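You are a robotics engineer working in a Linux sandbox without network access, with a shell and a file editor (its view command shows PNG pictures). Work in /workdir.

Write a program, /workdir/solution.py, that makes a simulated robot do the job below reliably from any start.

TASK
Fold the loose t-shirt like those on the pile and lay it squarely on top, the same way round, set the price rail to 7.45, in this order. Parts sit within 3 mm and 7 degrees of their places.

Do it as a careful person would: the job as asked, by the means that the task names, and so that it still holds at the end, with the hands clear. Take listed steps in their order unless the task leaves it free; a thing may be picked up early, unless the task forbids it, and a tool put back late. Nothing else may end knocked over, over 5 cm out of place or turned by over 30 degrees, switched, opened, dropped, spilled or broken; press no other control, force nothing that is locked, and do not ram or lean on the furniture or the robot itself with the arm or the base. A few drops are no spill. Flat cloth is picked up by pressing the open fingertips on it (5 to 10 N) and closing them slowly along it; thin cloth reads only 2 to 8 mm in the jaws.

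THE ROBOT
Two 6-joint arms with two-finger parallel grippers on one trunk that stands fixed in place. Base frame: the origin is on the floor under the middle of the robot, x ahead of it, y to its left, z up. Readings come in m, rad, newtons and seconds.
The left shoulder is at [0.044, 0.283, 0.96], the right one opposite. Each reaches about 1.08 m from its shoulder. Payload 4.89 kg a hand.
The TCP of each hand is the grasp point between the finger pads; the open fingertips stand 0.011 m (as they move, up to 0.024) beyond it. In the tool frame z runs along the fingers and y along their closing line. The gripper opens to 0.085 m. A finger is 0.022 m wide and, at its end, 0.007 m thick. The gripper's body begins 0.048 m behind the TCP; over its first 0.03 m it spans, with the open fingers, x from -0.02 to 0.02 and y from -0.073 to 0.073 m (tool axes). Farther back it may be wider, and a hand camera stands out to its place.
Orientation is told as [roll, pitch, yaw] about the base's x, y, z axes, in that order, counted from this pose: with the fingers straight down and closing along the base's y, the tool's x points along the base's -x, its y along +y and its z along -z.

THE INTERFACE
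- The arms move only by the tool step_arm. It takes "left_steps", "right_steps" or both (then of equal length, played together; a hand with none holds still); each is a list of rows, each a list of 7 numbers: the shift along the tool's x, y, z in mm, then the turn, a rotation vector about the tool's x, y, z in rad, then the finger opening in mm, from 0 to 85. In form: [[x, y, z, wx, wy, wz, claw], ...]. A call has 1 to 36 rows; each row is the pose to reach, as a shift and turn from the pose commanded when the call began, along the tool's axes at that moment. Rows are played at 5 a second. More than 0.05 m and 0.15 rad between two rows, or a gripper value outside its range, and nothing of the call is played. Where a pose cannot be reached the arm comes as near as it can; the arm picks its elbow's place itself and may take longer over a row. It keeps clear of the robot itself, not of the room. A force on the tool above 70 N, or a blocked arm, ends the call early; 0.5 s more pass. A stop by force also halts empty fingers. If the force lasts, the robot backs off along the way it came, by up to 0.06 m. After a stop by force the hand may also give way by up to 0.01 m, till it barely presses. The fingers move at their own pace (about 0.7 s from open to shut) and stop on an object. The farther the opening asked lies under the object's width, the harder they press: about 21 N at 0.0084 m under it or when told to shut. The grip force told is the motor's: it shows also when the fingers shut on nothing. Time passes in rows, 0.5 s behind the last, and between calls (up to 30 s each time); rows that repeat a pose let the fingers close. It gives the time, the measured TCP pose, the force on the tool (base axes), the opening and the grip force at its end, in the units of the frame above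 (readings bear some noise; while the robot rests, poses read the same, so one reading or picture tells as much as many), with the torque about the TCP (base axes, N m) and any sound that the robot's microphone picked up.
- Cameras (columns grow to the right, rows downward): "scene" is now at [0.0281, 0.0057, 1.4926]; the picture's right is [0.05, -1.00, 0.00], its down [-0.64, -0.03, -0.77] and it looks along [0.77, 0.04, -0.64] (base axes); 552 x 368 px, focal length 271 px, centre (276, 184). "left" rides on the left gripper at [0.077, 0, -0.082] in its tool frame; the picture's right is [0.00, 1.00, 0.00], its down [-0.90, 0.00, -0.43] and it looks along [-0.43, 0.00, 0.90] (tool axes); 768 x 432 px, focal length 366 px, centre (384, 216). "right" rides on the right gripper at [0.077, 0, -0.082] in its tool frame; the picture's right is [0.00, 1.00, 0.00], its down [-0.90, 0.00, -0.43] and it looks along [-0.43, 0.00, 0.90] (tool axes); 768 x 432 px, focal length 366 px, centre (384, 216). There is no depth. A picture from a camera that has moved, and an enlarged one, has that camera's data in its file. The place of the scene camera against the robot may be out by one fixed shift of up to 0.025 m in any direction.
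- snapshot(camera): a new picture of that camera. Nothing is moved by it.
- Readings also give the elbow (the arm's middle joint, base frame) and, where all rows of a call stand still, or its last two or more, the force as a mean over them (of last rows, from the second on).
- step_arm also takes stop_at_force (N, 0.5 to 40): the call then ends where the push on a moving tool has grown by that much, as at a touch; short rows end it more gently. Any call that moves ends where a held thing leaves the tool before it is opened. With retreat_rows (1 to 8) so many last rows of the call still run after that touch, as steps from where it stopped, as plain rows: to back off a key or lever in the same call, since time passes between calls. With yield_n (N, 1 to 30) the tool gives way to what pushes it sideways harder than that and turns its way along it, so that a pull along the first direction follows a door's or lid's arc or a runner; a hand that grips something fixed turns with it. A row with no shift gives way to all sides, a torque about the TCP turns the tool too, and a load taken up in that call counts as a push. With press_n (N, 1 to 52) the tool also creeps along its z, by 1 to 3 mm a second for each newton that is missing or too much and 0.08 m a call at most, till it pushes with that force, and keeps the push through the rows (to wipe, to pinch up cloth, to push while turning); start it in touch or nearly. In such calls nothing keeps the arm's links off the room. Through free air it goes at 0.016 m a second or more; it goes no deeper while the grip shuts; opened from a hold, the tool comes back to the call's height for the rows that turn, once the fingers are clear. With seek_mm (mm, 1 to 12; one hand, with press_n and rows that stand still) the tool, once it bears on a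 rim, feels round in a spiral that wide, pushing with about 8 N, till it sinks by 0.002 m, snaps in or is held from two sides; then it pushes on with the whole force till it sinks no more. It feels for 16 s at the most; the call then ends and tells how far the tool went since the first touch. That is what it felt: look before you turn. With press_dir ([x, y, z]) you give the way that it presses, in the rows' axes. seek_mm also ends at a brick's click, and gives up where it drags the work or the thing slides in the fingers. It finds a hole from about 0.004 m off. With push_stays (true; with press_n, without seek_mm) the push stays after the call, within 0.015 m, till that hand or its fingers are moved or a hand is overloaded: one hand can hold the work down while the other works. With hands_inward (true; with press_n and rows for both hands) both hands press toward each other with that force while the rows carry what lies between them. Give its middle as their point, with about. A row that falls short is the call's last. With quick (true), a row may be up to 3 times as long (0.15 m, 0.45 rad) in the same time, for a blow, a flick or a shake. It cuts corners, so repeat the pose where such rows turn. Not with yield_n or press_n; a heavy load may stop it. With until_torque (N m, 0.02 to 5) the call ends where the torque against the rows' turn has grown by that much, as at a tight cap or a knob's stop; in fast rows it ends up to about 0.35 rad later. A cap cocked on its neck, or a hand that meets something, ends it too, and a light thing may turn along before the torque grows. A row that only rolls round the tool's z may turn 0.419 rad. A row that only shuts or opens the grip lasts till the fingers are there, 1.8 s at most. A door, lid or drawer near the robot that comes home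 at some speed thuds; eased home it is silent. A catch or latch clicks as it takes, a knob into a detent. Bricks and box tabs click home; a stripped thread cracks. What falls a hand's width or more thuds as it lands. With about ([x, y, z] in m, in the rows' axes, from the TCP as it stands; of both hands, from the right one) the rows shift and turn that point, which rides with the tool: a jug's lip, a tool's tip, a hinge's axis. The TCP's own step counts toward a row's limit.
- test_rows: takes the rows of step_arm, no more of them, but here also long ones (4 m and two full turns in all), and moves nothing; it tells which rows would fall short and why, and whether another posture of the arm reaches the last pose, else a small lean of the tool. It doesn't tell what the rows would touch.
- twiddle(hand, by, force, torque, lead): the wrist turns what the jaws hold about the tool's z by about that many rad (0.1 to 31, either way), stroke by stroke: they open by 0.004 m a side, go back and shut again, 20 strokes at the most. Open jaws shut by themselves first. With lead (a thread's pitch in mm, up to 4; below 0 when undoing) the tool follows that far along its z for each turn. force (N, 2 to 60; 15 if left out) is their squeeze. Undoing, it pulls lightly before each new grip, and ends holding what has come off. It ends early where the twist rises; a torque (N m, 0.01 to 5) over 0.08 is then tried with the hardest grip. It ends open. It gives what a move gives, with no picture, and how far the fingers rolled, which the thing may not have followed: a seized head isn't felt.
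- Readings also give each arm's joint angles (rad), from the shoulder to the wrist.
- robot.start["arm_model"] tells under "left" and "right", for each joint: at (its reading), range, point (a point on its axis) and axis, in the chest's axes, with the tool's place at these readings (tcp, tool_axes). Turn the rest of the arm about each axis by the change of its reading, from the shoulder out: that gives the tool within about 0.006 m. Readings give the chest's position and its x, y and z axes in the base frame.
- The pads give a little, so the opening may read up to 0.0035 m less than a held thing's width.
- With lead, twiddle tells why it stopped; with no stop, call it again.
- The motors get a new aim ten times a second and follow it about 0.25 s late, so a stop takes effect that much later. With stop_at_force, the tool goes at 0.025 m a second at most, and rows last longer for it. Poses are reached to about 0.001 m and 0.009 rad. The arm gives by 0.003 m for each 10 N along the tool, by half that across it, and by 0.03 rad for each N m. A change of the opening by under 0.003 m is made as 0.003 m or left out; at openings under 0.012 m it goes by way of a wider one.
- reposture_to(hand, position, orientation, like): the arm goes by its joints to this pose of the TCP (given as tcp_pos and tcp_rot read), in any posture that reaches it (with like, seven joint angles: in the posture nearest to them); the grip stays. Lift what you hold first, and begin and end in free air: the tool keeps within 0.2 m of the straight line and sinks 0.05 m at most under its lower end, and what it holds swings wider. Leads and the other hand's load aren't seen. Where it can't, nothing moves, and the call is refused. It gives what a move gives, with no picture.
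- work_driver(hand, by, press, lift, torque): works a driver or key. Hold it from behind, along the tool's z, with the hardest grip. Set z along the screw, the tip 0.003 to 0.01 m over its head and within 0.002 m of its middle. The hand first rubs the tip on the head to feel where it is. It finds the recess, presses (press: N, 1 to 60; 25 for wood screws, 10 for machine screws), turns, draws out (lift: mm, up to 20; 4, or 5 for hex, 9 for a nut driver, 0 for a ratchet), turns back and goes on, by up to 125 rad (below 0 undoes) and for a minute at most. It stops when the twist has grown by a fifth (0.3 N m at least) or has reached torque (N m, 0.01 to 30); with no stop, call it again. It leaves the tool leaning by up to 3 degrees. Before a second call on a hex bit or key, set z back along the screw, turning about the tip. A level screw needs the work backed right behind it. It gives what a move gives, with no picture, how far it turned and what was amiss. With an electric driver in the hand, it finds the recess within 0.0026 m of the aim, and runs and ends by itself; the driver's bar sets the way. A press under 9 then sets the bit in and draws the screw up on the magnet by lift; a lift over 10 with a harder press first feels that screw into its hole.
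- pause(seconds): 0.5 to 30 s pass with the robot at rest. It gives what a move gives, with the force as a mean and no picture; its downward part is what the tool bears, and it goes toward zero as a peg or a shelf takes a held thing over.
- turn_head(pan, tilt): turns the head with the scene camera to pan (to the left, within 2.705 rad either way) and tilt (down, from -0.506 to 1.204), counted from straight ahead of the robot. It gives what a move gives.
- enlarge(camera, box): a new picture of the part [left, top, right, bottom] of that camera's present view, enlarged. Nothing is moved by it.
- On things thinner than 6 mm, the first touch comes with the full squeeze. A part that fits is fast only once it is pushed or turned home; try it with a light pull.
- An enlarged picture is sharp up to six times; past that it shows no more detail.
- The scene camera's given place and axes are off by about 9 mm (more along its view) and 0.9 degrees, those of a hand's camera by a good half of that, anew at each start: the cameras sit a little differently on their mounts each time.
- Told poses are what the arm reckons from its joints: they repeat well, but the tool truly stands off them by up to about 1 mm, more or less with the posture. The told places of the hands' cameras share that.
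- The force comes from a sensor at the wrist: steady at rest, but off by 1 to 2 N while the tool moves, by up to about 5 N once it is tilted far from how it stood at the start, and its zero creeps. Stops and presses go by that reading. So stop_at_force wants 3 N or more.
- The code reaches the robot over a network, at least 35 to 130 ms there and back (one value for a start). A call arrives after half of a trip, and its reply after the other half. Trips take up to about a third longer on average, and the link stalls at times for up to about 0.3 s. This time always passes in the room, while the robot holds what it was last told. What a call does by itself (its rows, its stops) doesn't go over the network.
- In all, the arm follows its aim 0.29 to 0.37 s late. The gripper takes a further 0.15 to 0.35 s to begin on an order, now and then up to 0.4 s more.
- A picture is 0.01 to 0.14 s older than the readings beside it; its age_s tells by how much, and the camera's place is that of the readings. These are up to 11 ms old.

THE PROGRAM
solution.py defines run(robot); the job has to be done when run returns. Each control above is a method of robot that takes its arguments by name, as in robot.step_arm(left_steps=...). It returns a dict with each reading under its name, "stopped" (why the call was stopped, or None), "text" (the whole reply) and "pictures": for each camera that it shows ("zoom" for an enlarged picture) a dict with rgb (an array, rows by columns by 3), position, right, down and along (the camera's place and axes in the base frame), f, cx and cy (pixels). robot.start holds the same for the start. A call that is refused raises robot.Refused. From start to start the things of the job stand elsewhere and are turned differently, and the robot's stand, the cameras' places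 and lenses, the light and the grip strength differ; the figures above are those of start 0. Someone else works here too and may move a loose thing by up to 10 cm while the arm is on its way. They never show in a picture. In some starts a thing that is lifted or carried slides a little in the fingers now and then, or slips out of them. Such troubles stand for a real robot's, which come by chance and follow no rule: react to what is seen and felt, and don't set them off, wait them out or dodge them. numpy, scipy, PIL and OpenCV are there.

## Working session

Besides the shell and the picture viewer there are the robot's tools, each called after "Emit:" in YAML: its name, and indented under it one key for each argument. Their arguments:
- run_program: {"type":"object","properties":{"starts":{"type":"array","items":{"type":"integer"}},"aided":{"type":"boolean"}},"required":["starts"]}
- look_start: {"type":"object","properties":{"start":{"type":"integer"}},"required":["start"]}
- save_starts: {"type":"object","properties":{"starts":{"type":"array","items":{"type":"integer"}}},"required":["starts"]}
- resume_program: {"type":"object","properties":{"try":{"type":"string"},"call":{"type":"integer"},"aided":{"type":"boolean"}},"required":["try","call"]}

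Start 0 reads:
t: 0.0
left_tcp_pos: [0.5097, 0.234, 1.082]
left_tcp_rot: [0.0, 0.0, 0.0]
left_contact_force: [0.0, 0.0, 0.0]
left_wrist_torque: [0.0, 0.0, 0.0]
left_width: 0.0851
left_finger_force: 0.0
left_joint angles: [0.113, -0.047, 0.0, 1.773, 1.726, 1.571, 0.113]
left_elbow: [0.04, 0.4148, 1.385]
right_tcp_pos: [0.5146, -0.2221, 1.0426]
right_tcp_rot: [0.0, 0.0, 0.0]
right_contact_force: [0.0, 0.0, 0.0]
right_wrist_torque: [0.0, 0.0, 0.0]
right_width: 0.0851
right_finger_force: 0.0
right_joint angles: [0.138, -0.003, 0.0, 1.833, 1.831, 1.571, 0.138]
right_elbow: [0.0579, -0.413, 1.385]
chest position: [-0.0, -0.0, 0.9601]
chest axes: [[1.0, -0.0004, 0.0], [0.0004, 1.0, 0.0], [0.0, 0.0, 1.0]]
head pan, tilt: [0.051, 0.693]
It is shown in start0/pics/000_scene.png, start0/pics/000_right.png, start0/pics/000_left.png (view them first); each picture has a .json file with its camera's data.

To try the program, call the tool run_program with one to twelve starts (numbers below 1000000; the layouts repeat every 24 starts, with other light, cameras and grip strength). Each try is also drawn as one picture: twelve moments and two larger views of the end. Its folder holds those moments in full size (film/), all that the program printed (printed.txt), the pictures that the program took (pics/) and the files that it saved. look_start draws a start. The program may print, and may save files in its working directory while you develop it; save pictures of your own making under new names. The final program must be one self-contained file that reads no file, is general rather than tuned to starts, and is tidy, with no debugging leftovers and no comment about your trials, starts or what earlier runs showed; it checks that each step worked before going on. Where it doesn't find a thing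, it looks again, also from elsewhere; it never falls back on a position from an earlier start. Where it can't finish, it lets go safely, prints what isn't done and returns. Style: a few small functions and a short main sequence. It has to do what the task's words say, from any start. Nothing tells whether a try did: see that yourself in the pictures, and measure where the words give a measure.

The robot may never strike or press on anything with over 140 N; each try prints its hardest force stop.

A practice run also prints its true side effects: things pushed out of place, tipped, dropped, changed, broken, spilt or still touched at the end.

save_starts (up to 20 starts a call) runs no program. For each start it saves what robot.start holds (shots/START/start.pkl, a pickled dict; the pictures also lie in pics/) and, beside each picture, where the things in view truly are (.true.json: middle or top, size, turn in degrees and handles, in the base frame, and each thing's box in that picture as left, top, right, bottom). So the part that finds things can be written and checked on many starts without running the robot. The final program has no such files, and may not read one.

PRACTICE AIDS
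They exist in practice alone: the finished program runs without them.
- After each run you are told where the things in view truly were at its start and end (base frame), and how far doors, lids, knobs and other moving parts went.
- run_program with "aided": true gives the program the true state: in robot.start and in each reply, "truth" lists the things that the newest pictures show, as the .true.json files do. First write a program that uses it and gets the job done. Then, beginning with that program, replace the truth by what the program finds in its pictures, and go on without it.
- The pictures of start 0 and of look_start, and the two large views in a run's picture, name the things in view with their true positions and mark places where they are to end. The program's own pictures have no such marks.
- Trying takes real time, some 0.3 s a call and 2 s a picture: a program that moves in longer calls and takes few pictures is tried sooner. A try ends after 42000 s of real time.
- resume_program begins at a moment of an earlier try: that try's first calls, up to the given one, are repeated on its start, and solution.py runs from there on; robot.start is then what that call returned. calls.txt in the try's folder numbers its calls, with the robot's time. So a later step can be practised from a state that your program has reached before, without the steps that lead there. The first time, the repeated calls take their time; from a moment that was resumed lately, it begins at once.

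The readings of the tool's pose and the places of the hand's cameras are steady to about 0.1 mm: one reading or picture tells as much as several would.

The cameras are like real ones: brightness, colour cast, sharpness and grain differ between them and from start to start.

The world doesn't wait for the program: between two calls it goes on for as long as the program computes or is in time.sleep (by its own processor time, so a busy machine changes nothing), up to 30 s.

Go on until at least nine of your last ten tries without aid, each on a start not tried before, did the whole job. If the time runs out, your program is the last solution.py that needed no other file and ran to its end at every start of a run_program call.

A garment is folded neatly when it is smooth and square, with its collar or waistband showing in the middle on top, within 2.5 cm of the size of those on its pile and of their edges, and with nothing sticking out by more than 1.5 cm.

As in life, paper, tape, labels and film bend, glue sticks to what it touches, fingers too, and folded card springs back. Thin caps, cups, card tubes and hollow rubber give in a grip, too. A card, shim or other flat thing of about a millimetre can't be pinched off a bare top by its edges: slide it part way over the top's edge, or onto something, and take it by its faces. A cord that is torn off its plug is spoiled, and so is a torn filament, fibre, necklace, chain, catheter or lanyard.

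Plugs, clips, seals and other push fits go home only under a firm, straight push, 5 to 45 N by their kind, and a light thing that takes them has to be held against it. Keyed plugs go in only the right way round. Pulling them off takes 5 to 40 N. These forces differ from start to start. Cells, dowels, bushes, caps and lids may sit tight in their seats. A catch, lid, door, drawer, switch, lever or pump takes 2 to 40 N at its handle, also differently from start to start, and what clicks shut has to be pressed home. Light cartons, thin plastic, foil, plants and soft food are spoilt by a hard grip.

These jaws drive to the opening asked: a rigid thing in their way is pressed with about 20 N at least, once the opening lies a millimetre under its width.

```bash
cd /workdir; ls -laR . | head -50; cat start0/pics/*.json; nproc; free -g; python3 -c "import cv2, scipy, numpy; print(cv2.__version__, scipy.__version__, numpy.__version__)"; pip list 2>/dev/null
```

```text
.:
total 16
drwxr-xr-x  4 agent agent 4096 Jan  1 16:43 .
drwxr-xr-x 22 root  root  4096 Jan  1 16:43 ..
drwxr-xr-x  2 agent agent 4096 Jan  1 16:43 pics
drwxr-xr-x  3 agent agent 4096 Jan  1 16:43 start0

./pics:
total 8
drwxr-xr-x 2 agent agent 4096 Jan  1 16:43 .
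drwxr-xr-x 4 agent agent 4096 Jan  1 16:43 ..

./start0:
total 12
drwxr-xr-x 3 agent agent 4096 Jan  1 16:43 .
drwxr-xr-x 4 agent agent 4096 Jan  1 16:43 ..
drwxr-xr-x 2 agent agent 4096 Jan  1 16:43 pics

./start0/pics:
total 1188
drwxr-xr-x 2 agent agent   4096 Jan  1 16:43 .
drwxr-xr-x 3 agent agent   4096 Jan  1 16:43 ..
-rw-r--r-- 1 agent agent    192 Jan  1  1970 000_left.json
-rw-r--r-- 1 agent agent 462630 Jan  1  1970 000_left.png
-rw-r--r-- 1 agent agent    195 Jan  1  1970 000_right.json
-rw-r--r-- 1 agent agent 448427 Jan  1  1970 000_right.png
-rw-r--r-- 1 agent agent    197 Jan  1  1970 000_scene.json
-rw-r--r-- 1 agent agent 278743 Jan  1  1970 000_scene.png
{"position": [0.4325, 0.234, 1.1641], "right": [-0.0006, 1.0, 0.0013], "down": [0.9025, -0.0, 0.4307], "along": [0.4307, 0.0014, -0.9025], "f": 365.5, "cx": 384.0, "cy": 216.0, "age_s": 0.026}{"position": [0.4371, -0.2219, 1.124], "right": [0.0005, 1.0, 0.0011], "down": [0.9027, -0.0009, 0.4302], "along": [0.4302, 0.0008, -0.9027], "f": 365.5, "cx": 384.0, "cy": 216.0, "age_s": 0.039}{"position": [0.0281, 0.0057, 1.4926], "right": [0.0496, -0.9988, 0.0], "down": [-0.638, -0.0317, -0.7694], "along": [0.7684, 0.0382, -0.6388], "f": 271.0, "cx": 276.0, "cy": 184.0, "age_s": 0.038}2
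               total        used        free      shared  buff/cache   available
Mem:               3           0           3           0           0           3
Swap:              0           0           0
4.12.0 1.16.1 2.3.5
```

View /workdir/start0/pics/000_scene.png

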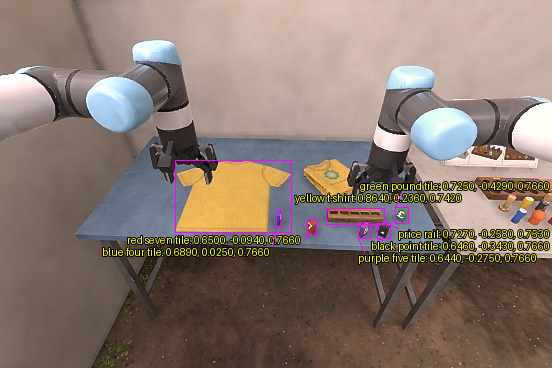

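View /workdir/start0/pics/000_left.png

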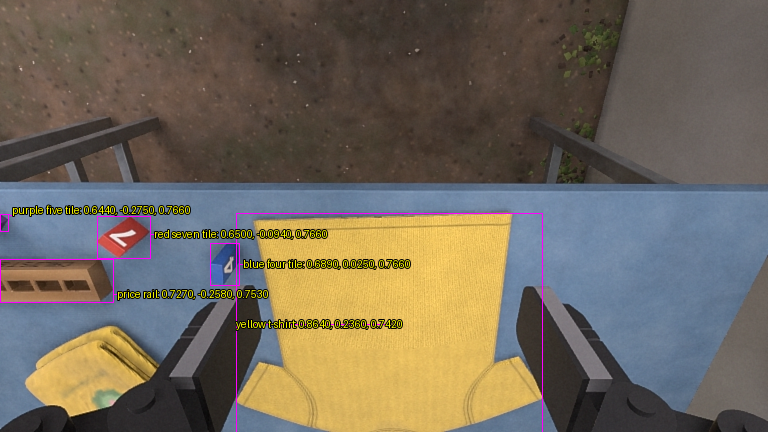

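View /workdir/start0/pics/000_right.png

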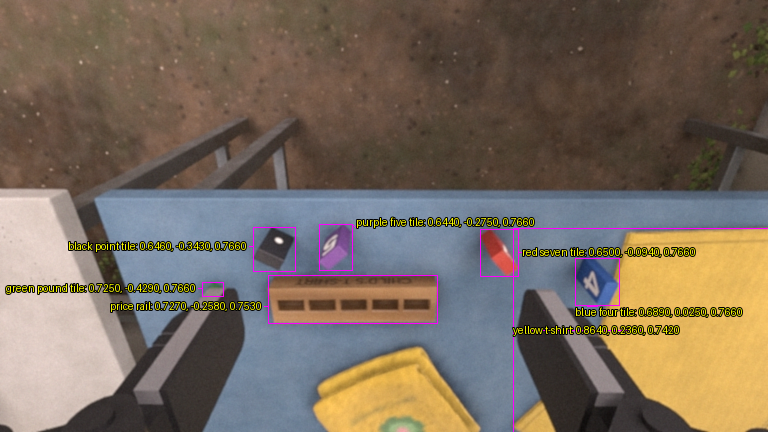

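Emit:
save_starts:
  starts: [0,1,2,3,4,5,6,7,8,9,10,11]

```text
shots/0: start.pkl, pics/000_scene.true.json, pics/000_right.true.json, pics/000_left.true.json
shots/1: start.pkl, pics/000_scene.true.json, pics/000_right.true.json, pics/000_left.true.json
shots/2: start.pkl, pics/000_scene.true.json, pics/000_right.true.json, pics/000_left.true.json
shots/3: start.pkl, pics/000_scene.true.json, pics/000_right.true.json, pics/000_left.true.json
shots/4: start.pkl, pics/000_scene.true.json, pics/000_right.true.json, pics/000_left.true.json
shots/5: start.pkl, pics/000_scene.true.json, pics/000_right.true.json, pics/000_left.true.json
shots/6: start.pkl, pics/000_scene.true.json, pics/000_right.true.json, pics/000_left.true.json
shots/7: start.pkl, pics/000_scene.true.json, pics/000_right.true.json, pics/000_left.true.json
shots/8: start.pkl, pics/000_scene.true.json, pics/000_right.true.json, pics/000_left.true.json
shots/9: start.pkl, pics/000_scene.true.json, pics/000_right.true.json, pics/000_left.true.json
shots/10: start.pkl, pics/000_scene.true.json, pics/000_right.true.json, pics/000_left.true.json
shots/11: start.pkl, pics/000_scene.true.json, pics/000_right.true.json, pics/000_left.true.json
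```

Emit:
look_start:
  start: 1

```text
t: 0.0
left_tcp_pos: [0.5913, 0.2644, 1.0704]
left_tcp_rot: [0.0, 0.0, 0.0]
left_contact_force: [0.0, 0.0, 0.0]
left_wrist_torque: [0.0, 0.0, 0.0]
left_width: 0.0853
left_finger_force: 0.1
left_joint angles: [0.04, 0.12, 0.0, 1.628, 1.749, 1.571, 0.04]
left_elbow: [0.1108, 0.411, 1.3819]
right_tcp_pos: [0.5724, -0.243, 1.0332]
right_tcp_rot: [0.0, 0.002, 0.0]
right_contact_force: [0.0, 0.0, 0.0]
right_wrist_torque: [0.0, 0.0, 0.0]
right_width: 0.0853
right_finger_force: 0.1
right_joint angles: [0.084, 0.115, 0.0, 1.731, 1.845, 1.571, 0.084]
right_elbow: [0.108, -0.4091, 1.3821]
chest position: [0.0, 0.0, 0.96]
chest axes: [[1.0, -0.0004, 0.0], [0.0004, 1.0, 0.0], [0.0, 0.0, 1.0]]
head pan, tilt: [0.08, 0.759]
pictures: runs/002_start1/pics/000_scene.png, runs/002_start1/pics/000_right.png, runs/002_start1/pics/000_left.png
```

```bash
cd /workdir; ls -R shots/0; cat shots/0/pics/000_scene.true.json; echo; python3 -c "
import pickle
s=pickle.load(open('shots/0/start.pkl','rb'))
for k,v in s.items():
    if k!='pictures': print(k, v)
for k,v in s['pictures'].items(): print(k,{a:(b if a!='rgb' else b.shape) for a,b in v.items()})
"
```

```text
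shots/0:
pics
start.pkl

shots/0/pics:
000_left.json
000_left.png
000_left.true.json
000_right.json
000_right.png
000_right.true.json
000_scene.json
000_scene.png
000_scene.true.json
{"time_s": 0.0, "things": [{"name": "yellow t-shirt", "centre": [0.864, 0.236, 0.742], "corners": [[0.639, 0.061, 0.742], [0.988, -0.012, 0.743], [0.97, 0.492, 0.743], [0.627, 0.394, 0.742]], "top_z": 0.748, "own_corners": [[0.639, 0.061, 0.742], [0.627, 0.394, 0.742], [0.97, 0.492, 0.743], [0.988, -0.012, 0.743]], "lies_open": 1.0, "neck": [1.067, 0.243, 0.742], "box": [175, 160, 291, 232]}, {"name": "price rail", "centre": [0.727, -0.258, 0.753], "size": [0.2, 0.052, 0.026], "yaw": -89.0, "tilt": 0, "foot_top_z": [0.74, 0.766], "box": [326, 208, 384, 224]}, {"name": "green pound tile", "centre": [0.725, -0.429, 0.766], "size": [0.03, 0.015, 0.052], "yaw": 48.0, "tilt": 0, "foot_top_z": [0.74, 0.792], "box": [395, 207, 408, 223]}, {"name": "red seven tile", "centre": [0.65, -0.094, 0.766], "size": [0.03, 0.015, 0.052], "yaw": -138.0, "tilt": 0, "foot_top_z": [0.74, 0.792], "box": [307, 219, 316, 235]}, {"name": "black point tile", "centre": [0.646, -0.343, 0.766], "size": [0.03, 0.015, 0.052], "yaw": -120.0, "tilt": 0, "foot_top_z": [0.74, 0.792], "box": [377, 223, 390, 238]}, {"name": "blue four tile", "centre": [0.689, 0.025, 0.766], "size": [0.03, 0.015, 0.052], "yaw": 173.0, "tilt": 0, "foot_top_z": [0.74, 0.792], "box": [276, 210, 281, 226]}, {"name": "purple five tile", "centre": [0.644, -0.275, 0.766], "size": [0.03, 0.015, 0.052], "yaw": 133.0, "tilt": 0, "foot_top_z": [0.74, 0.792], "box": [358, 222, 370, 238]}]}
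stopped None
text t: 0.0
left_tcp_pos: [0.5097, 0.234, 1.082]
left_tcp_rot: [0.0, 0.0, 0.0]
left_contact_force: [0.0, 0.0, 0.0]
left_wrist_torque: [0.0, 0.0, 0.0]
left_width: 0.0851
left_finger_force: 0.0
left_joint angles: [0.113, -0.047, 0.0, 1.773, 1.726, 1.571, 0.113]
left_elbow: [0.04, 0.4148, 1.385]
right_tcp_pos: [0.5146, -0.2221, 1.0426]
right_tcp_rot: [0.0, 0.0, 0.0]
right_contact_force: [0.0, 0.0, 0.0]
right_wrist_torque: [0.0, 0.0, 0.0]
right_width: 0.0851
right_finger_force: 0.0
right_joint angles: [0.138, -0.003, 0.0, 1.833, 1.831, 1.571, 0.138]
right_elbow: [0.0579, -0.413, 1.385]
chest position: [-0.0, -0.0, 0.9601]
chest axes: [[1.0, -0.0004, 0.0], [0.0004, 1.0, 0.0], [0.0, 0.0, 1.0]]
head pan, tilt: [0.051, 0.693]
t 0.0
left_tcp_pos [0.5097, 0.234, 1.082]
left_tcp_rot [0.0, 0.0, 0.0]
left_contact_force [0.0, 0.0, 0.0]
left_wrist_torque [0.0, 0.0, 0.0]
left_width 0.0851
left_finger_force 0.0
left_joint angles [0.113, -0.047, 0.0, 1.773, 1.726, 1.571, 0.113]
left_elbow [0.04, 0.4148, 1.385]
right_tcp_pos [0.5146, -0.2221, 1.0426]
right_tcp_rot [0.0, 0.0, 0.0]
right_contact_force [0.0, 0.0, 0.0]
right_wrist_torque [0.0, 0.0, 0.0]
right_width 0.0851
right_finger_force 0.0
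right_joint angles [0.138, -0.003, 0.0, 1.833, 1.831, 1.571, 0.138]
right_elbow [0.0579, -0.413, 1.385]
chest position [-0.0, -0.0, 0.9601]
chest axes [[1.0, -0.0004, 0.0], [0.0004, 1.0, 0.0], [0.0, 0.0, 1.0]]
head pan, tilt [0.051, 0.693]
arm_model {'left': {'at': [0.11292, -0.04695, 0.0, 1.77291, 1.72648, 1.57132, 0.11345], 'range': [[-2.96706, 2.96706], [-1.65806, 1.95477], [0.0, 0.0], [0.03491, 2.86234], [-1.15192, 4.76475], [-2.96706, 2.96706], [-3.05433, 3.05433]], 'point': [[0.06, 0.42, 0.0], [0.0445, 0.2829, 0.0], [0.0445, 0.2829, 0.0], [0.0394, 0.4153, 0.4245], [0.4242, 0.3717, 0.364], [0.4099, 0.2455, 0.364], [0.5093, 0.2343, 0.2641]], 'axis': [[0.0, 0.0, -1.0], [0.1126, 0.9936, 0.0], [0.0, 0.0, 0.0], [0.1126, 0.9936, 0.0], [-0.1126, -0.9936, 0.0], [0.9936, -0.1126, 0.0006], [-0.0006, -0.0004, 1.0]], 'slides': [False, False, False, False, False, False, False], 'tcp': [0.5094, 0.2343, 0.122], 'tool_axes': [[-1.0, -0.0005, -0.0006], [-0.0005, 1.0, 0.0004], [0.0006, 0.0004, -1.0]]}, 'right': {'at': [0.13753, -0.00314, 0.0, 1.83294, 1.82998, 1.57045, 0.13788], 'range': [[-2.96706, 2.96706], [-1.65806, 1.95477], [0.0, 0.0], [0.03491, 2.86234], [-1.15192, 4.76475], [-2.96706, 2.96706], [-3.05433, 3.05433]], 'point': [[0.06, -0.42, 0.0], [0.0411, -0.2833, 0.0], [0.0411, -0.2833, 0.0], [0.0577, -0.4132, 0.425], [0.4331, -0.3613, 0.3246], [0.4157, -0.2355, 0.3246], [0.5147, -0.2217, 0.2246]], 'axis': [[0.0, 0.0, 1.0], [-0.1372, 0.9905, 0.0], [0.0, 0.0, 0.0], [-0.1372, 0.9905, 0.0], [0.1372, -0.9905, 0.0], [-0.9905, -0.1372, -0.0002], [0.0002, 0.0004, -1.0]], 'slides': [False, False, False, False, False, False, False], 'tcp': [0.5148, -0.2217, 0.0826], 'tool_axes': [[-1.0, 0.0003, -0.0002], [0.0003, 1.0, 0.0004], [0.0002, 0.0004, -1.0]]}}
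scene {'position': array([0.0281, 0.0057, 1.4926]), 'right': array([ 0.0496, -0.9988,  0.    ]), 'down': array([-0.638 , -0.0317, -0.7694]), 'along': array([ 0.7684,  0.0382, -0.6388]), 'f': 271.0, 'cx': 276.0, 'cy': 184.0, 'age_s': 0.038, 'rgb': (368, 552, 3)}
right {'position': array([ 0.4371, -0.2219,  1.124 ]), 'right': array([5.0e-04, 1.0e+00, 1.1e-03]), 'down': array([ 9.027e-01, -9.000e-04,  4.302e-01]), 'along': array([ 4.302e-01,  8.000e-04, -9.027e-01]), 'f': 365.5, 'cx': 384.0, 'cy': 216.0, 'age_s': 0.039, 'rgb': (432, 768, 3)}
left {'position': array([0.4325, 0.234 , 1.1641]), 'right': array([-6.0e-04,  1.0e+00,  1.3e-03]), 'down': array([ 0.9025, -0.    ,  0.4307]), 'along': array([ 0.4307,  0.0014, -0.9025]), 'f': 365.5, 'cx': 384.0, 'cy': 216.0, 'age_s': 0.026, 'rgb': (432, 768, 3)}
```

```bash
cd /workdir; python3 -c "
from PIL import Image
import numpy as np
ims=[Image.open(f'shots/{i}/pics/000_scene.png') for i in range(12)]
W,H=ims[0].size
o=Image.new('RGB',(W*3,H*4))
for i,m in enumerate(ims): o.paste(m,((i%3)*W,(i//3)*H))
o.save('pics/m.png')
"
```

```text
(no output)
```

View /workdir/pics/m.png

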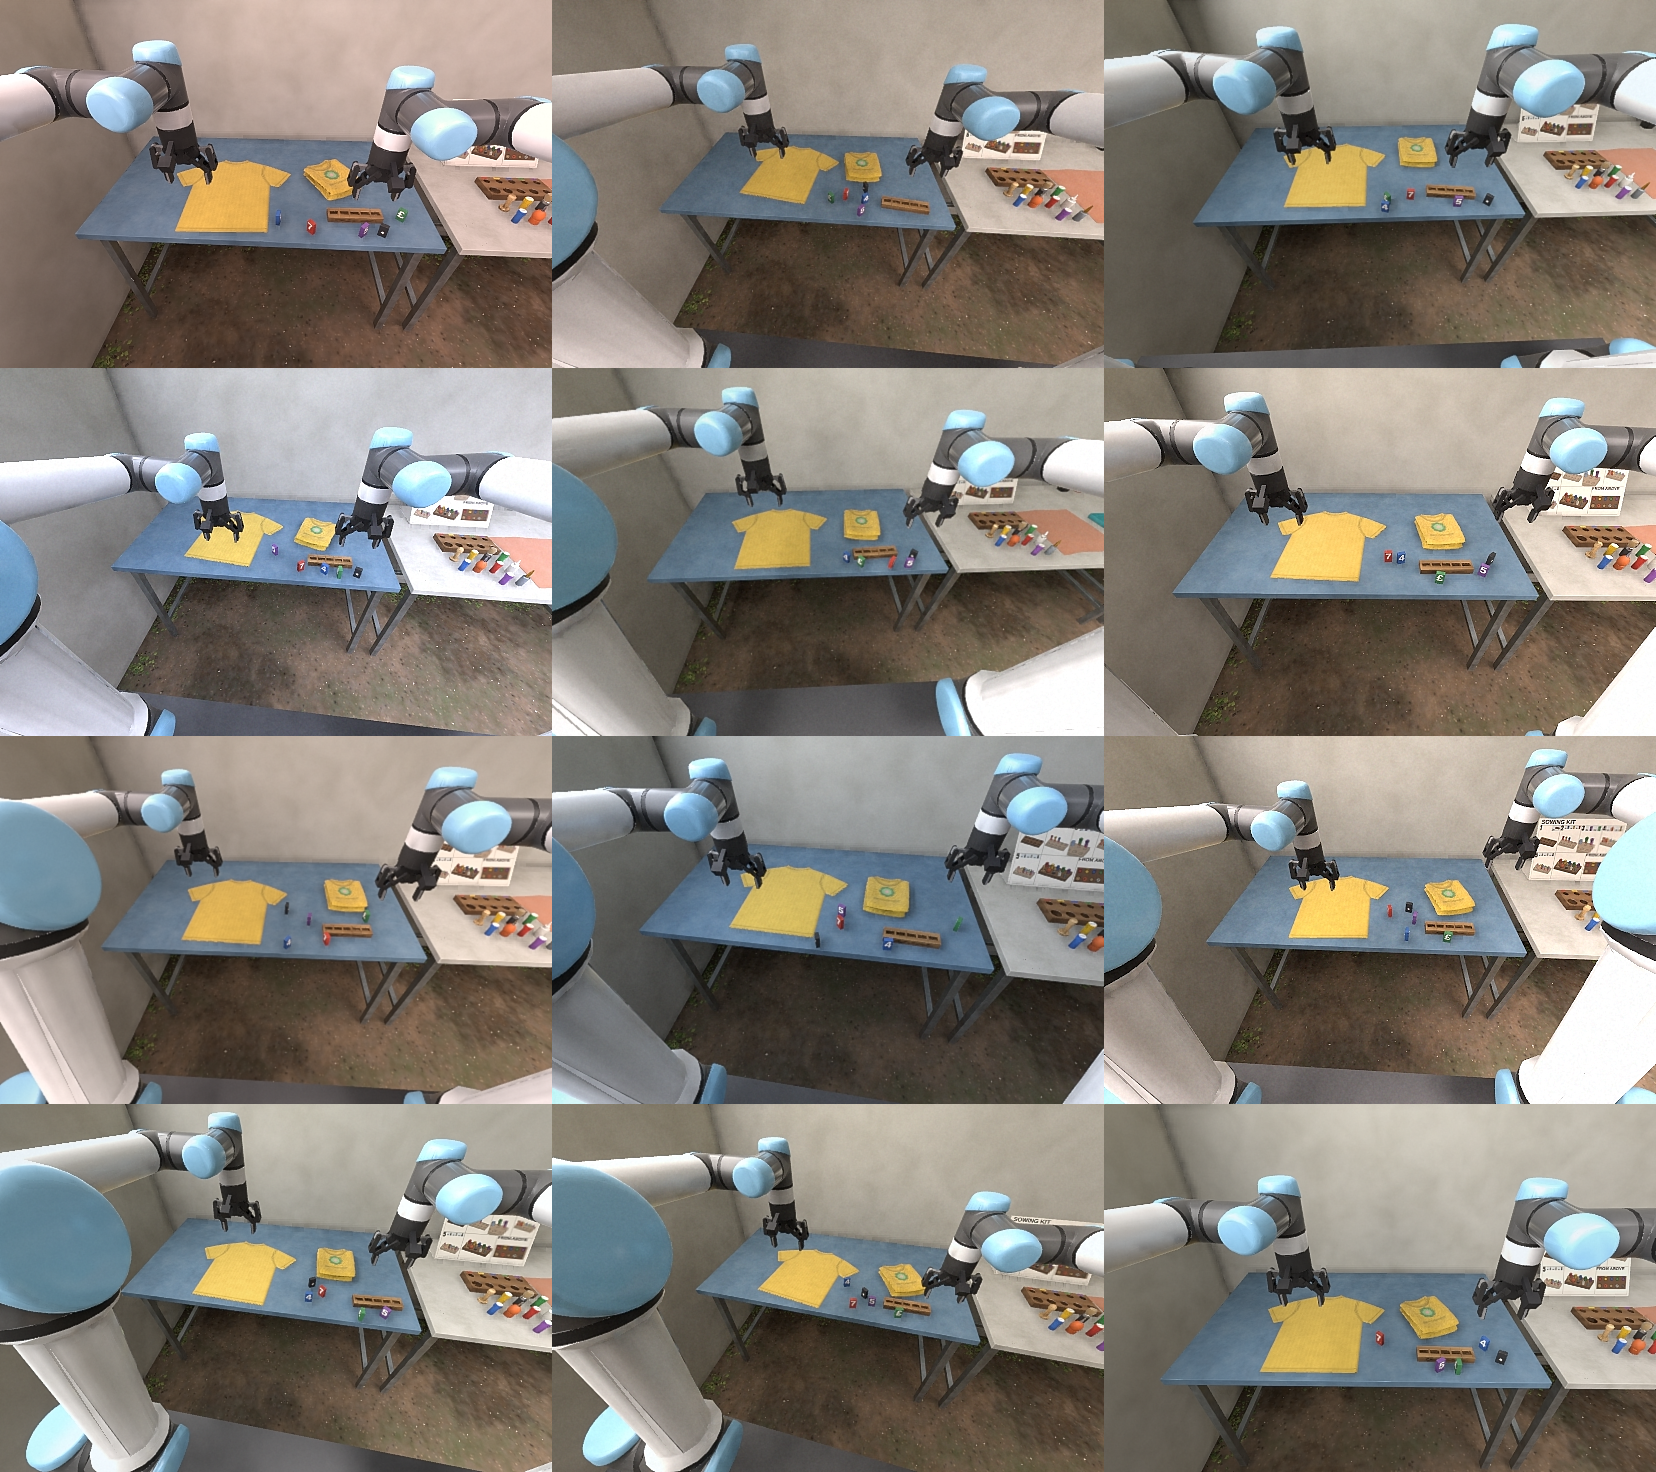

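View /workdir/runs/002_start1/pics/000_scene.png

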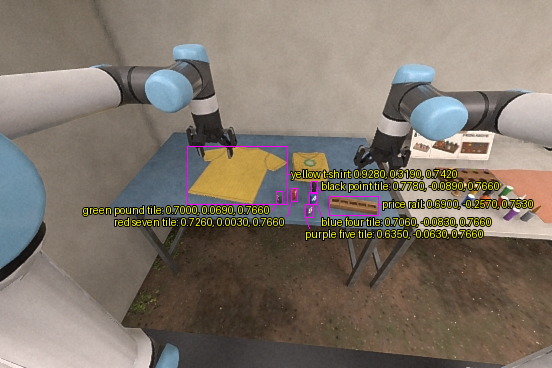

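View /workdir/runs/002_start1/pics/000_right.png

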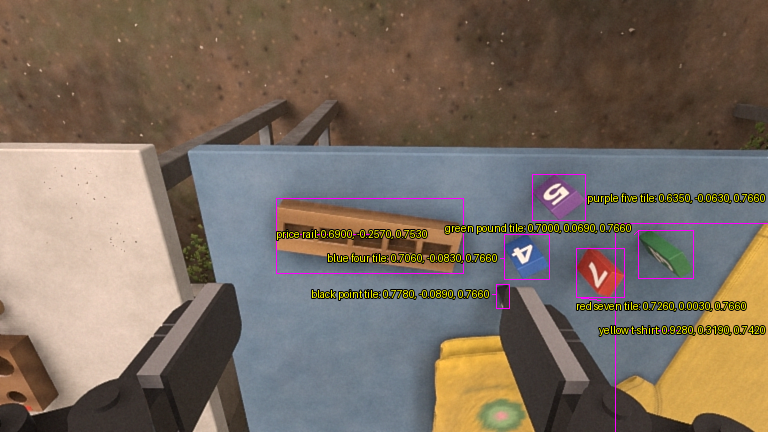

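Emit:
save_starts:
  starts: [12,13,14,15,16,17,18,19,20,21,22,23]

```text
shots/12: start.pkl, pics/000_scene.true.json, pics/000_right.true.json, pics/000_left.true.json
shots/13: start.pkl, pics/000_scene.true.json, pics/000_right.true.json, pics/000_left.true.json
shots/14: start.pkl, pics/000_scene.true.json, pics/000_right.true.json, pics/000_left.true.json
shots/15: start.pkl, pics/000_scene.true.json, pics/000_right.true.json, pics/000_left.true.json
shots/16: start.pkl, pics/000_scene.true.json, pics/000_right.true.json, pics/000_left.true.json
shots/17: start.pkl, pics/000_scene.true.json, pics/000_right.true.json, pics/000_left.true.json
shots/18: start.pkl, pics/000_scene.true.json, pics/000_right.true.json, pics/000_left.true.json
shots/19: start.pkl, pics/000_scene.true.json, pics/000_right.true.json, pics/000_left.true.json
shots/20: start.pkl, pics/000_scene.true.json, pics/000_right.true.json, pics/000_left.true.json
shots/21: start.pkl, pics/000_scene.true.json, pics/000_right.true.json, pics/000_left.true.json
shots/22: start.pkl, pics/000_scene.true.json, pics/000_right.true.json, pics/000_left.true.json
shots/23: start.pkl, pics/000_scene.true.json, pics/000_right.true.json, pics/000_left.true.json
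```

```bash
cd /workdir; python3 -c "
import json,pickle
for i in range(24):
    th={}
    for c in ('scene','left','right'):
        for t in json.load(open(f'shots/{i}/pics/000_{c}.true.json'))['things']: th[t['name']]=t
    print('---',i)
    for n,t in th.items():
        if 'shirt' in n: print(' ',n,t['centre'],t['own_corners'],t['neck'])
        else: print(' ',n,t['centre'],t['yaw'],t['size'] if i<2 else '')
"
```

```text
--- 0
  yellow t-shirt [0.864, 0.236, 0.742] [[0.639, 0.061, 0.742], [0.627, 0.394, 0.742], [0.97, 0.492, 0.743], [0.988, -0.012, 0.743]] [1.067, 0.243, 0.742]
  price rail [0.727, -0.258, 0.753] -89.0 [0.2, 0.052, 0.026]
  green pound tile [0.725, -0.429, 0.766] 48.0 [0.03, 0.015, 0.052]
  red seven tile [0.65, -0.094, 0.766] -138.0 [0.03, 0.015, 0.052]
  black point tile [0.646, -0.343, 0.766] -120.0 [0.03, 0.015, 0.052]
  blue four tile [0.689, 0.025, 0.766] 173.0 [0.03, 0.015, 0.052]
  purple five tile [0.644, -0.275, 0.766] 133.0 [0.03, 0.015, 0.052]
--- 1
  yellow t-shirt [0.928, 0.319, 0.742] [[0.674, 0.19, 0.742], [0.725, 0.519, 0.742], [1.08, 0.55, 0.743], [1.003, 0.052, 0.743]] [1.129, 0.288, 0.742]
  price rail [0.69, -0.257, 0.753] 82.0 [0.2, 0.052, 0.026]
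  green pound tile [0.7, 0.069, 0.766] 41.0 [0.03, 0.015, 0.052]
  red seven tile [0.726, 0.003, 0.766] 164.0 [0.03, 0.015, 0.052]
  black point tile [0.778, -0.089, 0.766] 19.0 [0.03, 0.015, 0.052]
  blue four tile [0.706, -0.083, 0.766] -57.0 [0.03, 0.015, 0.052]
  purple five tile [0.635, -0.063, 0.766] 136.0 [0.03, 0.015, 0.052]
--- 2
  yellow t-shirt [0.891, 0.198, 0.742] [[0.657, 0.035, 0.742], [0.662, 0.368, 0.742], [1.01, 0.448, 0.743], [1.002, -0.057, 0.743]] [1.094, 0.194, 0.742]
  price rail [0.715, -0.324, 0.753] -97.0 
  green pound tile [0.675, -0.054, 0.766] -147.0 
  red seven tile [0.695, -0.152, 0.766] 82.0 
  black point tile [0.653, -0.463, 0.766] 44.0 
  blue four tile [0.631, -0.044, 0.766] 72.0 
  purple five tile [0.649, -0.337, 0.766] -95.0 
--- 3
  yellow t-shirt [0.959, 0.345, 0.742] [[0.709, 0.207, 0.742], [0.749, 0.538, 0.742], [1.104, 0.582, 0.743], [1.043, 0.081, 0.743]] [1.161, 0.32, 0.742]
  price rail [0.77, -0.16, 0.753] -90.0 
  green pound tile [0.691, -0.195, 0.766] 0.0 
  red seven tile [0.714, -0.028, 0.766] -56.0 
  black point tile [0.698, -0.274, 0.766] -115.0 
  blue four tile [0.707, -0.133, 0.766] -127.0 
  purple five tile [0.811, 0.099, 0.766] -137.0 
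--- 4
  yellow t-shirt [0.87, 0.229, 0.742] [[0.641, 0.059, 0.742], [0.636, 0.392, 0.742], [0.981, 0.483, 0.743], [0.989, -0.021, 0.743]] [1.073, 0.232, 0.742]
  price rail [0.699, -0.239, 0.753] -87.0 
  green pound tile [0.636, -0.165, 0.766] 38.0 
  red seven tile [0.625, -0.298, 0.766] -43.0 
  black point tile [0.667, -0.406, 0.766] -137.0 
  blue four tile [0.664, -0.105, 0.766] 39.0 
  purple five tile [0.619, -0.372, 0.766] 88.0 
--- 5
  yellow t-shirt [0.894, 0.246, 0.742] [[0.656, 0.091, 0.742], [0.672, 0.424, 0.742], [1.02, 0.487, 0.743], [0.998, -0.01, 0.743]] [1.097, 0.238, 0.742]
  price rail [0.722, -0.24, 0.753] -89.0 
  green pound tile [0.655, -0.205, 0.766] 78.0 
  red seven tile [0.765, -0.02, 0.766] 93.0 
  black point tile [0.754, -0.419, 0.766] -49.0 
  blue four tile [0.757, -0.069, 0.766] -74.0 
  purple five tile [0.693, -0.374, 0.766] 58.0 Traceback (most recent call last):
  File "<string>", line 9, in <module>
    if 'shirt' in n: print(' ',n,t['centre'],t['own_corners'],t['neck'])
                                             ~^^^^^^^^^^^^^^^
KeyError: 'own_corners'
```

```bash
cd /workdir; python3 -c "
import json,pickle,numpy as np
for i in range(24):
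    th={}
    for c in ('left','right','scene'):
        for t in json.load(open(f'shots/{i}/pics/000_{c}.true.json'))['things']: th[t['name']]=t
    print('---',i)
    s=th['yellow t-shirt']
    if 'own_corners' not in s: print(s)
    else:
        oc=np.array(s['own_corners']); d=np.array(s['neck'])-(oc[0]+oc[1])/2
        print(s['centre'],'neck',s['neck'],'ang %.1f len %.3f w %.3f'%(np.degrees(np.arctan2(d[1],d[0])),np.linalg.norm(d),np.linalg.norm(oc[0]-oc[1])))
    print('   ',' '.join('%s(%.2f,%.2f,%d)'%(n.split()[1][:4],t['centre'][0],t['centre'][1],t['yaw']) for n,t in sorted(th.items()) if 'shirt' not in n), th['price rail']['foot_top_z'])
"
```

```text
--- 0
[0.864, 0.236, 0.742] neck [1.067, 0.243, 0.742] ang 2.0 len 0.434 w 0.333
    poin(0.65,-0.34,-120) four(0.69,0.03,173) poun(0.72,-0.43,48) rail(0.73,-0.26,-89) five(0.64,-0.28,133) seve(0.65,-0.09,-138) [0.74, 0.766]
--- 1
[0.928, 0.319, 0.742] neck [1.129, 0.288, 0.742] ang -8.8 len 0.435 w 0.333
    poin(0.78,-0.09,19) four(0.71,-0.08,-57) poun(0.70,0.07,41) rail(0.69,-0.26,82) five(0.64,-0.06,136) seve(0.73,0.00,164) [0.74, 0.766]
--- 2
[0.891, 0.198, 0.742] neck [1.094, 0.194, 0.742] ang -1.0 len 0.435 w 0.333
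    poin(0.65,-0.46,44) four(0.63,-0.04,72) poun(0.68,-0.05,-147) rail(0.71,-0.32,-97) five(0.65,-0.34,-95) seve(0.69,-0.15,82) [0.74, 0.766]
--- 3
[0.959, 0.345, 0.742] neck [1.161, 0.32, 0.742] ang -6.9 len 0.435 w 0.333
    poin(0.70,-0.27,-115) four(0.71,-0.13,-127) poun(0.69,-0.20,0) rail(0.77,-0.16,-90) five(0.81,0.10,-137) seve(0.71,-0.03,-56) [0.74, 0.766]
--- 4
[0.87, 0.229, 0.742] neck [1.073, 0.232, 0.742] ang 0.9 len 0.435 w 0.333
    poin(0.67,-0.41,-137) four(0.66,-0.10,39) poun(0.64,-0.17,38) rail(0.70,-0.24,-87) five(0.62,-0.37,88) seve(0.62,-0.30,-43) [0.74, 0.766]
--- 5
[0.894, 0.246, 0.742] neck [1.097, 0.238, 0.742] ang -2.6 len 0.433 w 0.333
    poin(0.75,-0.42,-49) four(0.76,-0.07,-74) poun(0.66,-0.20,78) rail(0.72,-0.24,-89) five(0.69,-0.37,58) seve(0.77,-0.02,93) [0.74, 0.766]
--- 6
[0.875, 0.258, 0.742] neck [1.078, 0.251, 0.742] ang -1.8 len 0.435 w 0.332
    poin(0.84,-0.01,168) four(0.63,-0.01,-42) poun(0.80,-0.36,6) rail(0.72,-0.26,-90) five(0.77,-0.10,-11) seve(0.66,-0.17,-165) [0.74, 0.766]
--- 7
[0.887, 0.335, 0.742] neck [1.09, 0.331, 0.742] ang -1.3 len 0.434 w 0.333
    poin(0.62,0.15,20) four(0.64,-0.10,95) poun(0.77,-0.36,-25) rail(0.69,-0.18,-93) five(0.79,0.08,-117) seve(0.72,0.08,-142) [0.74, 0.766]
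--- 8
[0.87, 0.253, 0.742] neck [1.073, 0.261, 0.742] ang 2.3 len 0.435 w 0.333
    poin(0.82,-0.10,73) four(0.65,-0.08,175) poun(0.65,-0.24,-99) rail(0.70,-0.26,-90) five(0.75,-0.12,167) seve(0.79,-0.01,-168) [0.74, 0.766]
--- 9
[0.861, 0.34, 0.742] neck [1.064, 0.331, 0.742] ang -2.7 len 0.434 w 0.333
    poin(0.78,-0.01,119) four(0.68,-0.00,-85) poun(0.62,-0.22,-2) rail(0.71,-0.29,-87) five(0.65,-0.31,48) seve(0.72,-0.06,-131) [0.74, 0.766]
--- 10
[0.923, 0.347, 0.742] neck [1.123, 0.315, 0.742] ang -9.1 len 0.434 w 0.333
    poin(0.79,0.03,-130) four(0.85,0.12,116) poun(0.70,-0.13,102) rail(0.76,-0.17,-90) five(0.74,-0.01,-91) seve(0.71,0.07,101) [0.74, 0.766]
--- 11
[0.862, 0.259, 0.742] neck [1.065, 0.258, 0.742] ang -0.2 len 0.435 w 0.333
    poin(0.68,-0.41,63) four(0.75,-0.37,-148) poun(0.64,-0.25,-2) rail(0.70,-0.22,-92) five(0.65,-0.19,-62) seve(0.77,0.02,-133) [0.74, 0.766]
--- 12
[0.843, 0.176, 0.742] neck [1.046, 0.183, 0.742] ang 2.0 len 0.434 w 0.332
    poin(0.82,-0.02,176) four(0.72,-0.39,142) poun(0.63,-0.18,94) rail(0.72,-0.26,-90) five(0.78,-0.30,-172) seve(0.77,-0.47,119) [0.74, 0.766]
--- 13
[0.874, 0.231, 0.742] neck [1.075, 0.261, 0.742] ang 8.7 len 0.435 w 0.333
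    poin(0.71,-0.07,-19) four(0.68,-0.39,-34) poun(0.65,-0.21,-124) rail(0.72,-0.26,-90) five(0.62,-0.34,92) seve(0.67,-0.12,-55) [0.74, 0.766]
--- 14
[0.885, 0.231, 0.742] neck [1.088, 0.244, 0.742] ang 3.7 len 0.435 w 0.333
    poin(0.75,-0.04,49) four(0.63,-0.19,-151) poun(0.65,-0.39,-94) rail(0.72,-0.26,-90) five(0.81,-0.06,89) seve(0.66,-0.08,16) [0.74, 0.766]
--- 15
[0.874, 0.31, 0.742] neck [1.077, 0.31, 0.742] ang 0.1 len 0.434 w 0.333
    poin(0.70,-0.35,-158) four(0.65,-0.13,21) poun(0.64,-0.23,-137) rail(0.72,-0.16,-86) five(0.78,0.07,-86) seve(0.73,0.13,157) [0.74, 0.766]
--- 16
[0.874, 0.31, 0.742] neck [1.077, 0.31, 0.742] ang 0.1 len 0.434 w 0.333
    poin(0.72,-0.31,127) four(0.76,0.03,62) poun(0.78,0.11,104) rail(0.72,-0.14,-86) five(0.74,-0.39,-108) seve(0.63,0.05,86) [0.74, 0.766]
--- 17
[0.869, 0.252, 0.742] neck [1.07, 0.222, 0.742] ang -8.4 len 0.435 w 0.332
    poin(0.64,-0.33,4) four(0.81,-0.33,-120) poun(0.71,-0.51,179) rail(0.72,-0.23,-93) five(0.78,-0.26,-75) seve(0.75,-0.05,44) [0.74, 0.766]
--- 18
[0.877, 0.276, 0.742] neck [1.079, 0.259, 0.742] ang -4.9 len 0.434 w 0.333
    poin(0.62,-0.30,-112) four(0.73,-0.01,-138) poun(0.61,-0.19,96) rail(0.69,-0.24,-82) five(0.77,-0.47,59) seve(0.66,0.01,24) [0.74, 0.766]
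--- 19
[0.963, 0.315, 0.742] neck [1.164, 0.287, 0.742] ang -7.9 len 0.434 w 0.333
    poin(0.72,-0.02,-178) four(0.83,-0.39,-132) poun(0.68,-0.16,-146) rail(0.76,-0.23,-96) five(0.78,-0.01,28) seve(0.73,0.05,-17) [0.74, 0.766]
--- 20
[0.871, 0.23, 0.742] neck [1.074, 0.226, 0.742] ang -1.0 len 0.434 w 0.333
    poin(0.75,-0.29,-110) four(0.75,-0.37,170) poun(0.65,-0.45,-9) rail(0.65,-0.19,-92) five(0.68,-0.06,-18) seve(0.65,-0.01,15) [0.74, 0.766]
--- 21
[0.885, 0.318, 0.742] neck [1.088, 0.318, 0.742] ang 0.1 len 0.434 w 0.333
    poin(0.75,-0.40,72) four(0.66,-0.06,-143) poun(0.63,-0.00,-1) rail(0.72,-0.24,-90) five(0.74,-0.01,143) seve(0.63,-0.22,69) [0.74, 0.766]
--- 22
[0.899, 0.239, 0.742] neck [1.101, 0.255, 0.742] ang 4.7 len 0.434 w 0.332
    poin(0.69,-0.41,15) four(0.68,-0.04,-114) poun(0.63,-0.40,63) rail(0.69,-0.26,-83) five(0.74,-0.04,-127) seve(0.62,-0.20,99) [0.74, 0.766]
--- 23
[0.867, 0.261, 0.742] neck [1.069, 0.286, 0.742] ang 6.9 len 0.435 w 0.333
    poin(0.73,-0.41,-149) four(0.77,-0.27,85) poun(0.69,-0.13,173) rail(0.72,-0.27,-87) five(0.65,-0.39,-98) seve(0.63,-0.24,55) [0.74, 0.766]
```

```bash
cd /workdir; python3 -c "
from PIL import Image
import numpy as np
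ims=[Image.open(f'shots/{i}/pics/000_scene.png').crop((60,90,500,290)).resize((660,300),Image.LANCZOS) for i in range(12,24)]
W,H=ims[0].size
o=Image.new('RGB',(W*3,H*4))
for i,m in enumerate(ims): o.paste(m,((i%3)*W,(i//3)*H))
o.save('pics/m.png')
"
```

```text
(no output)
```

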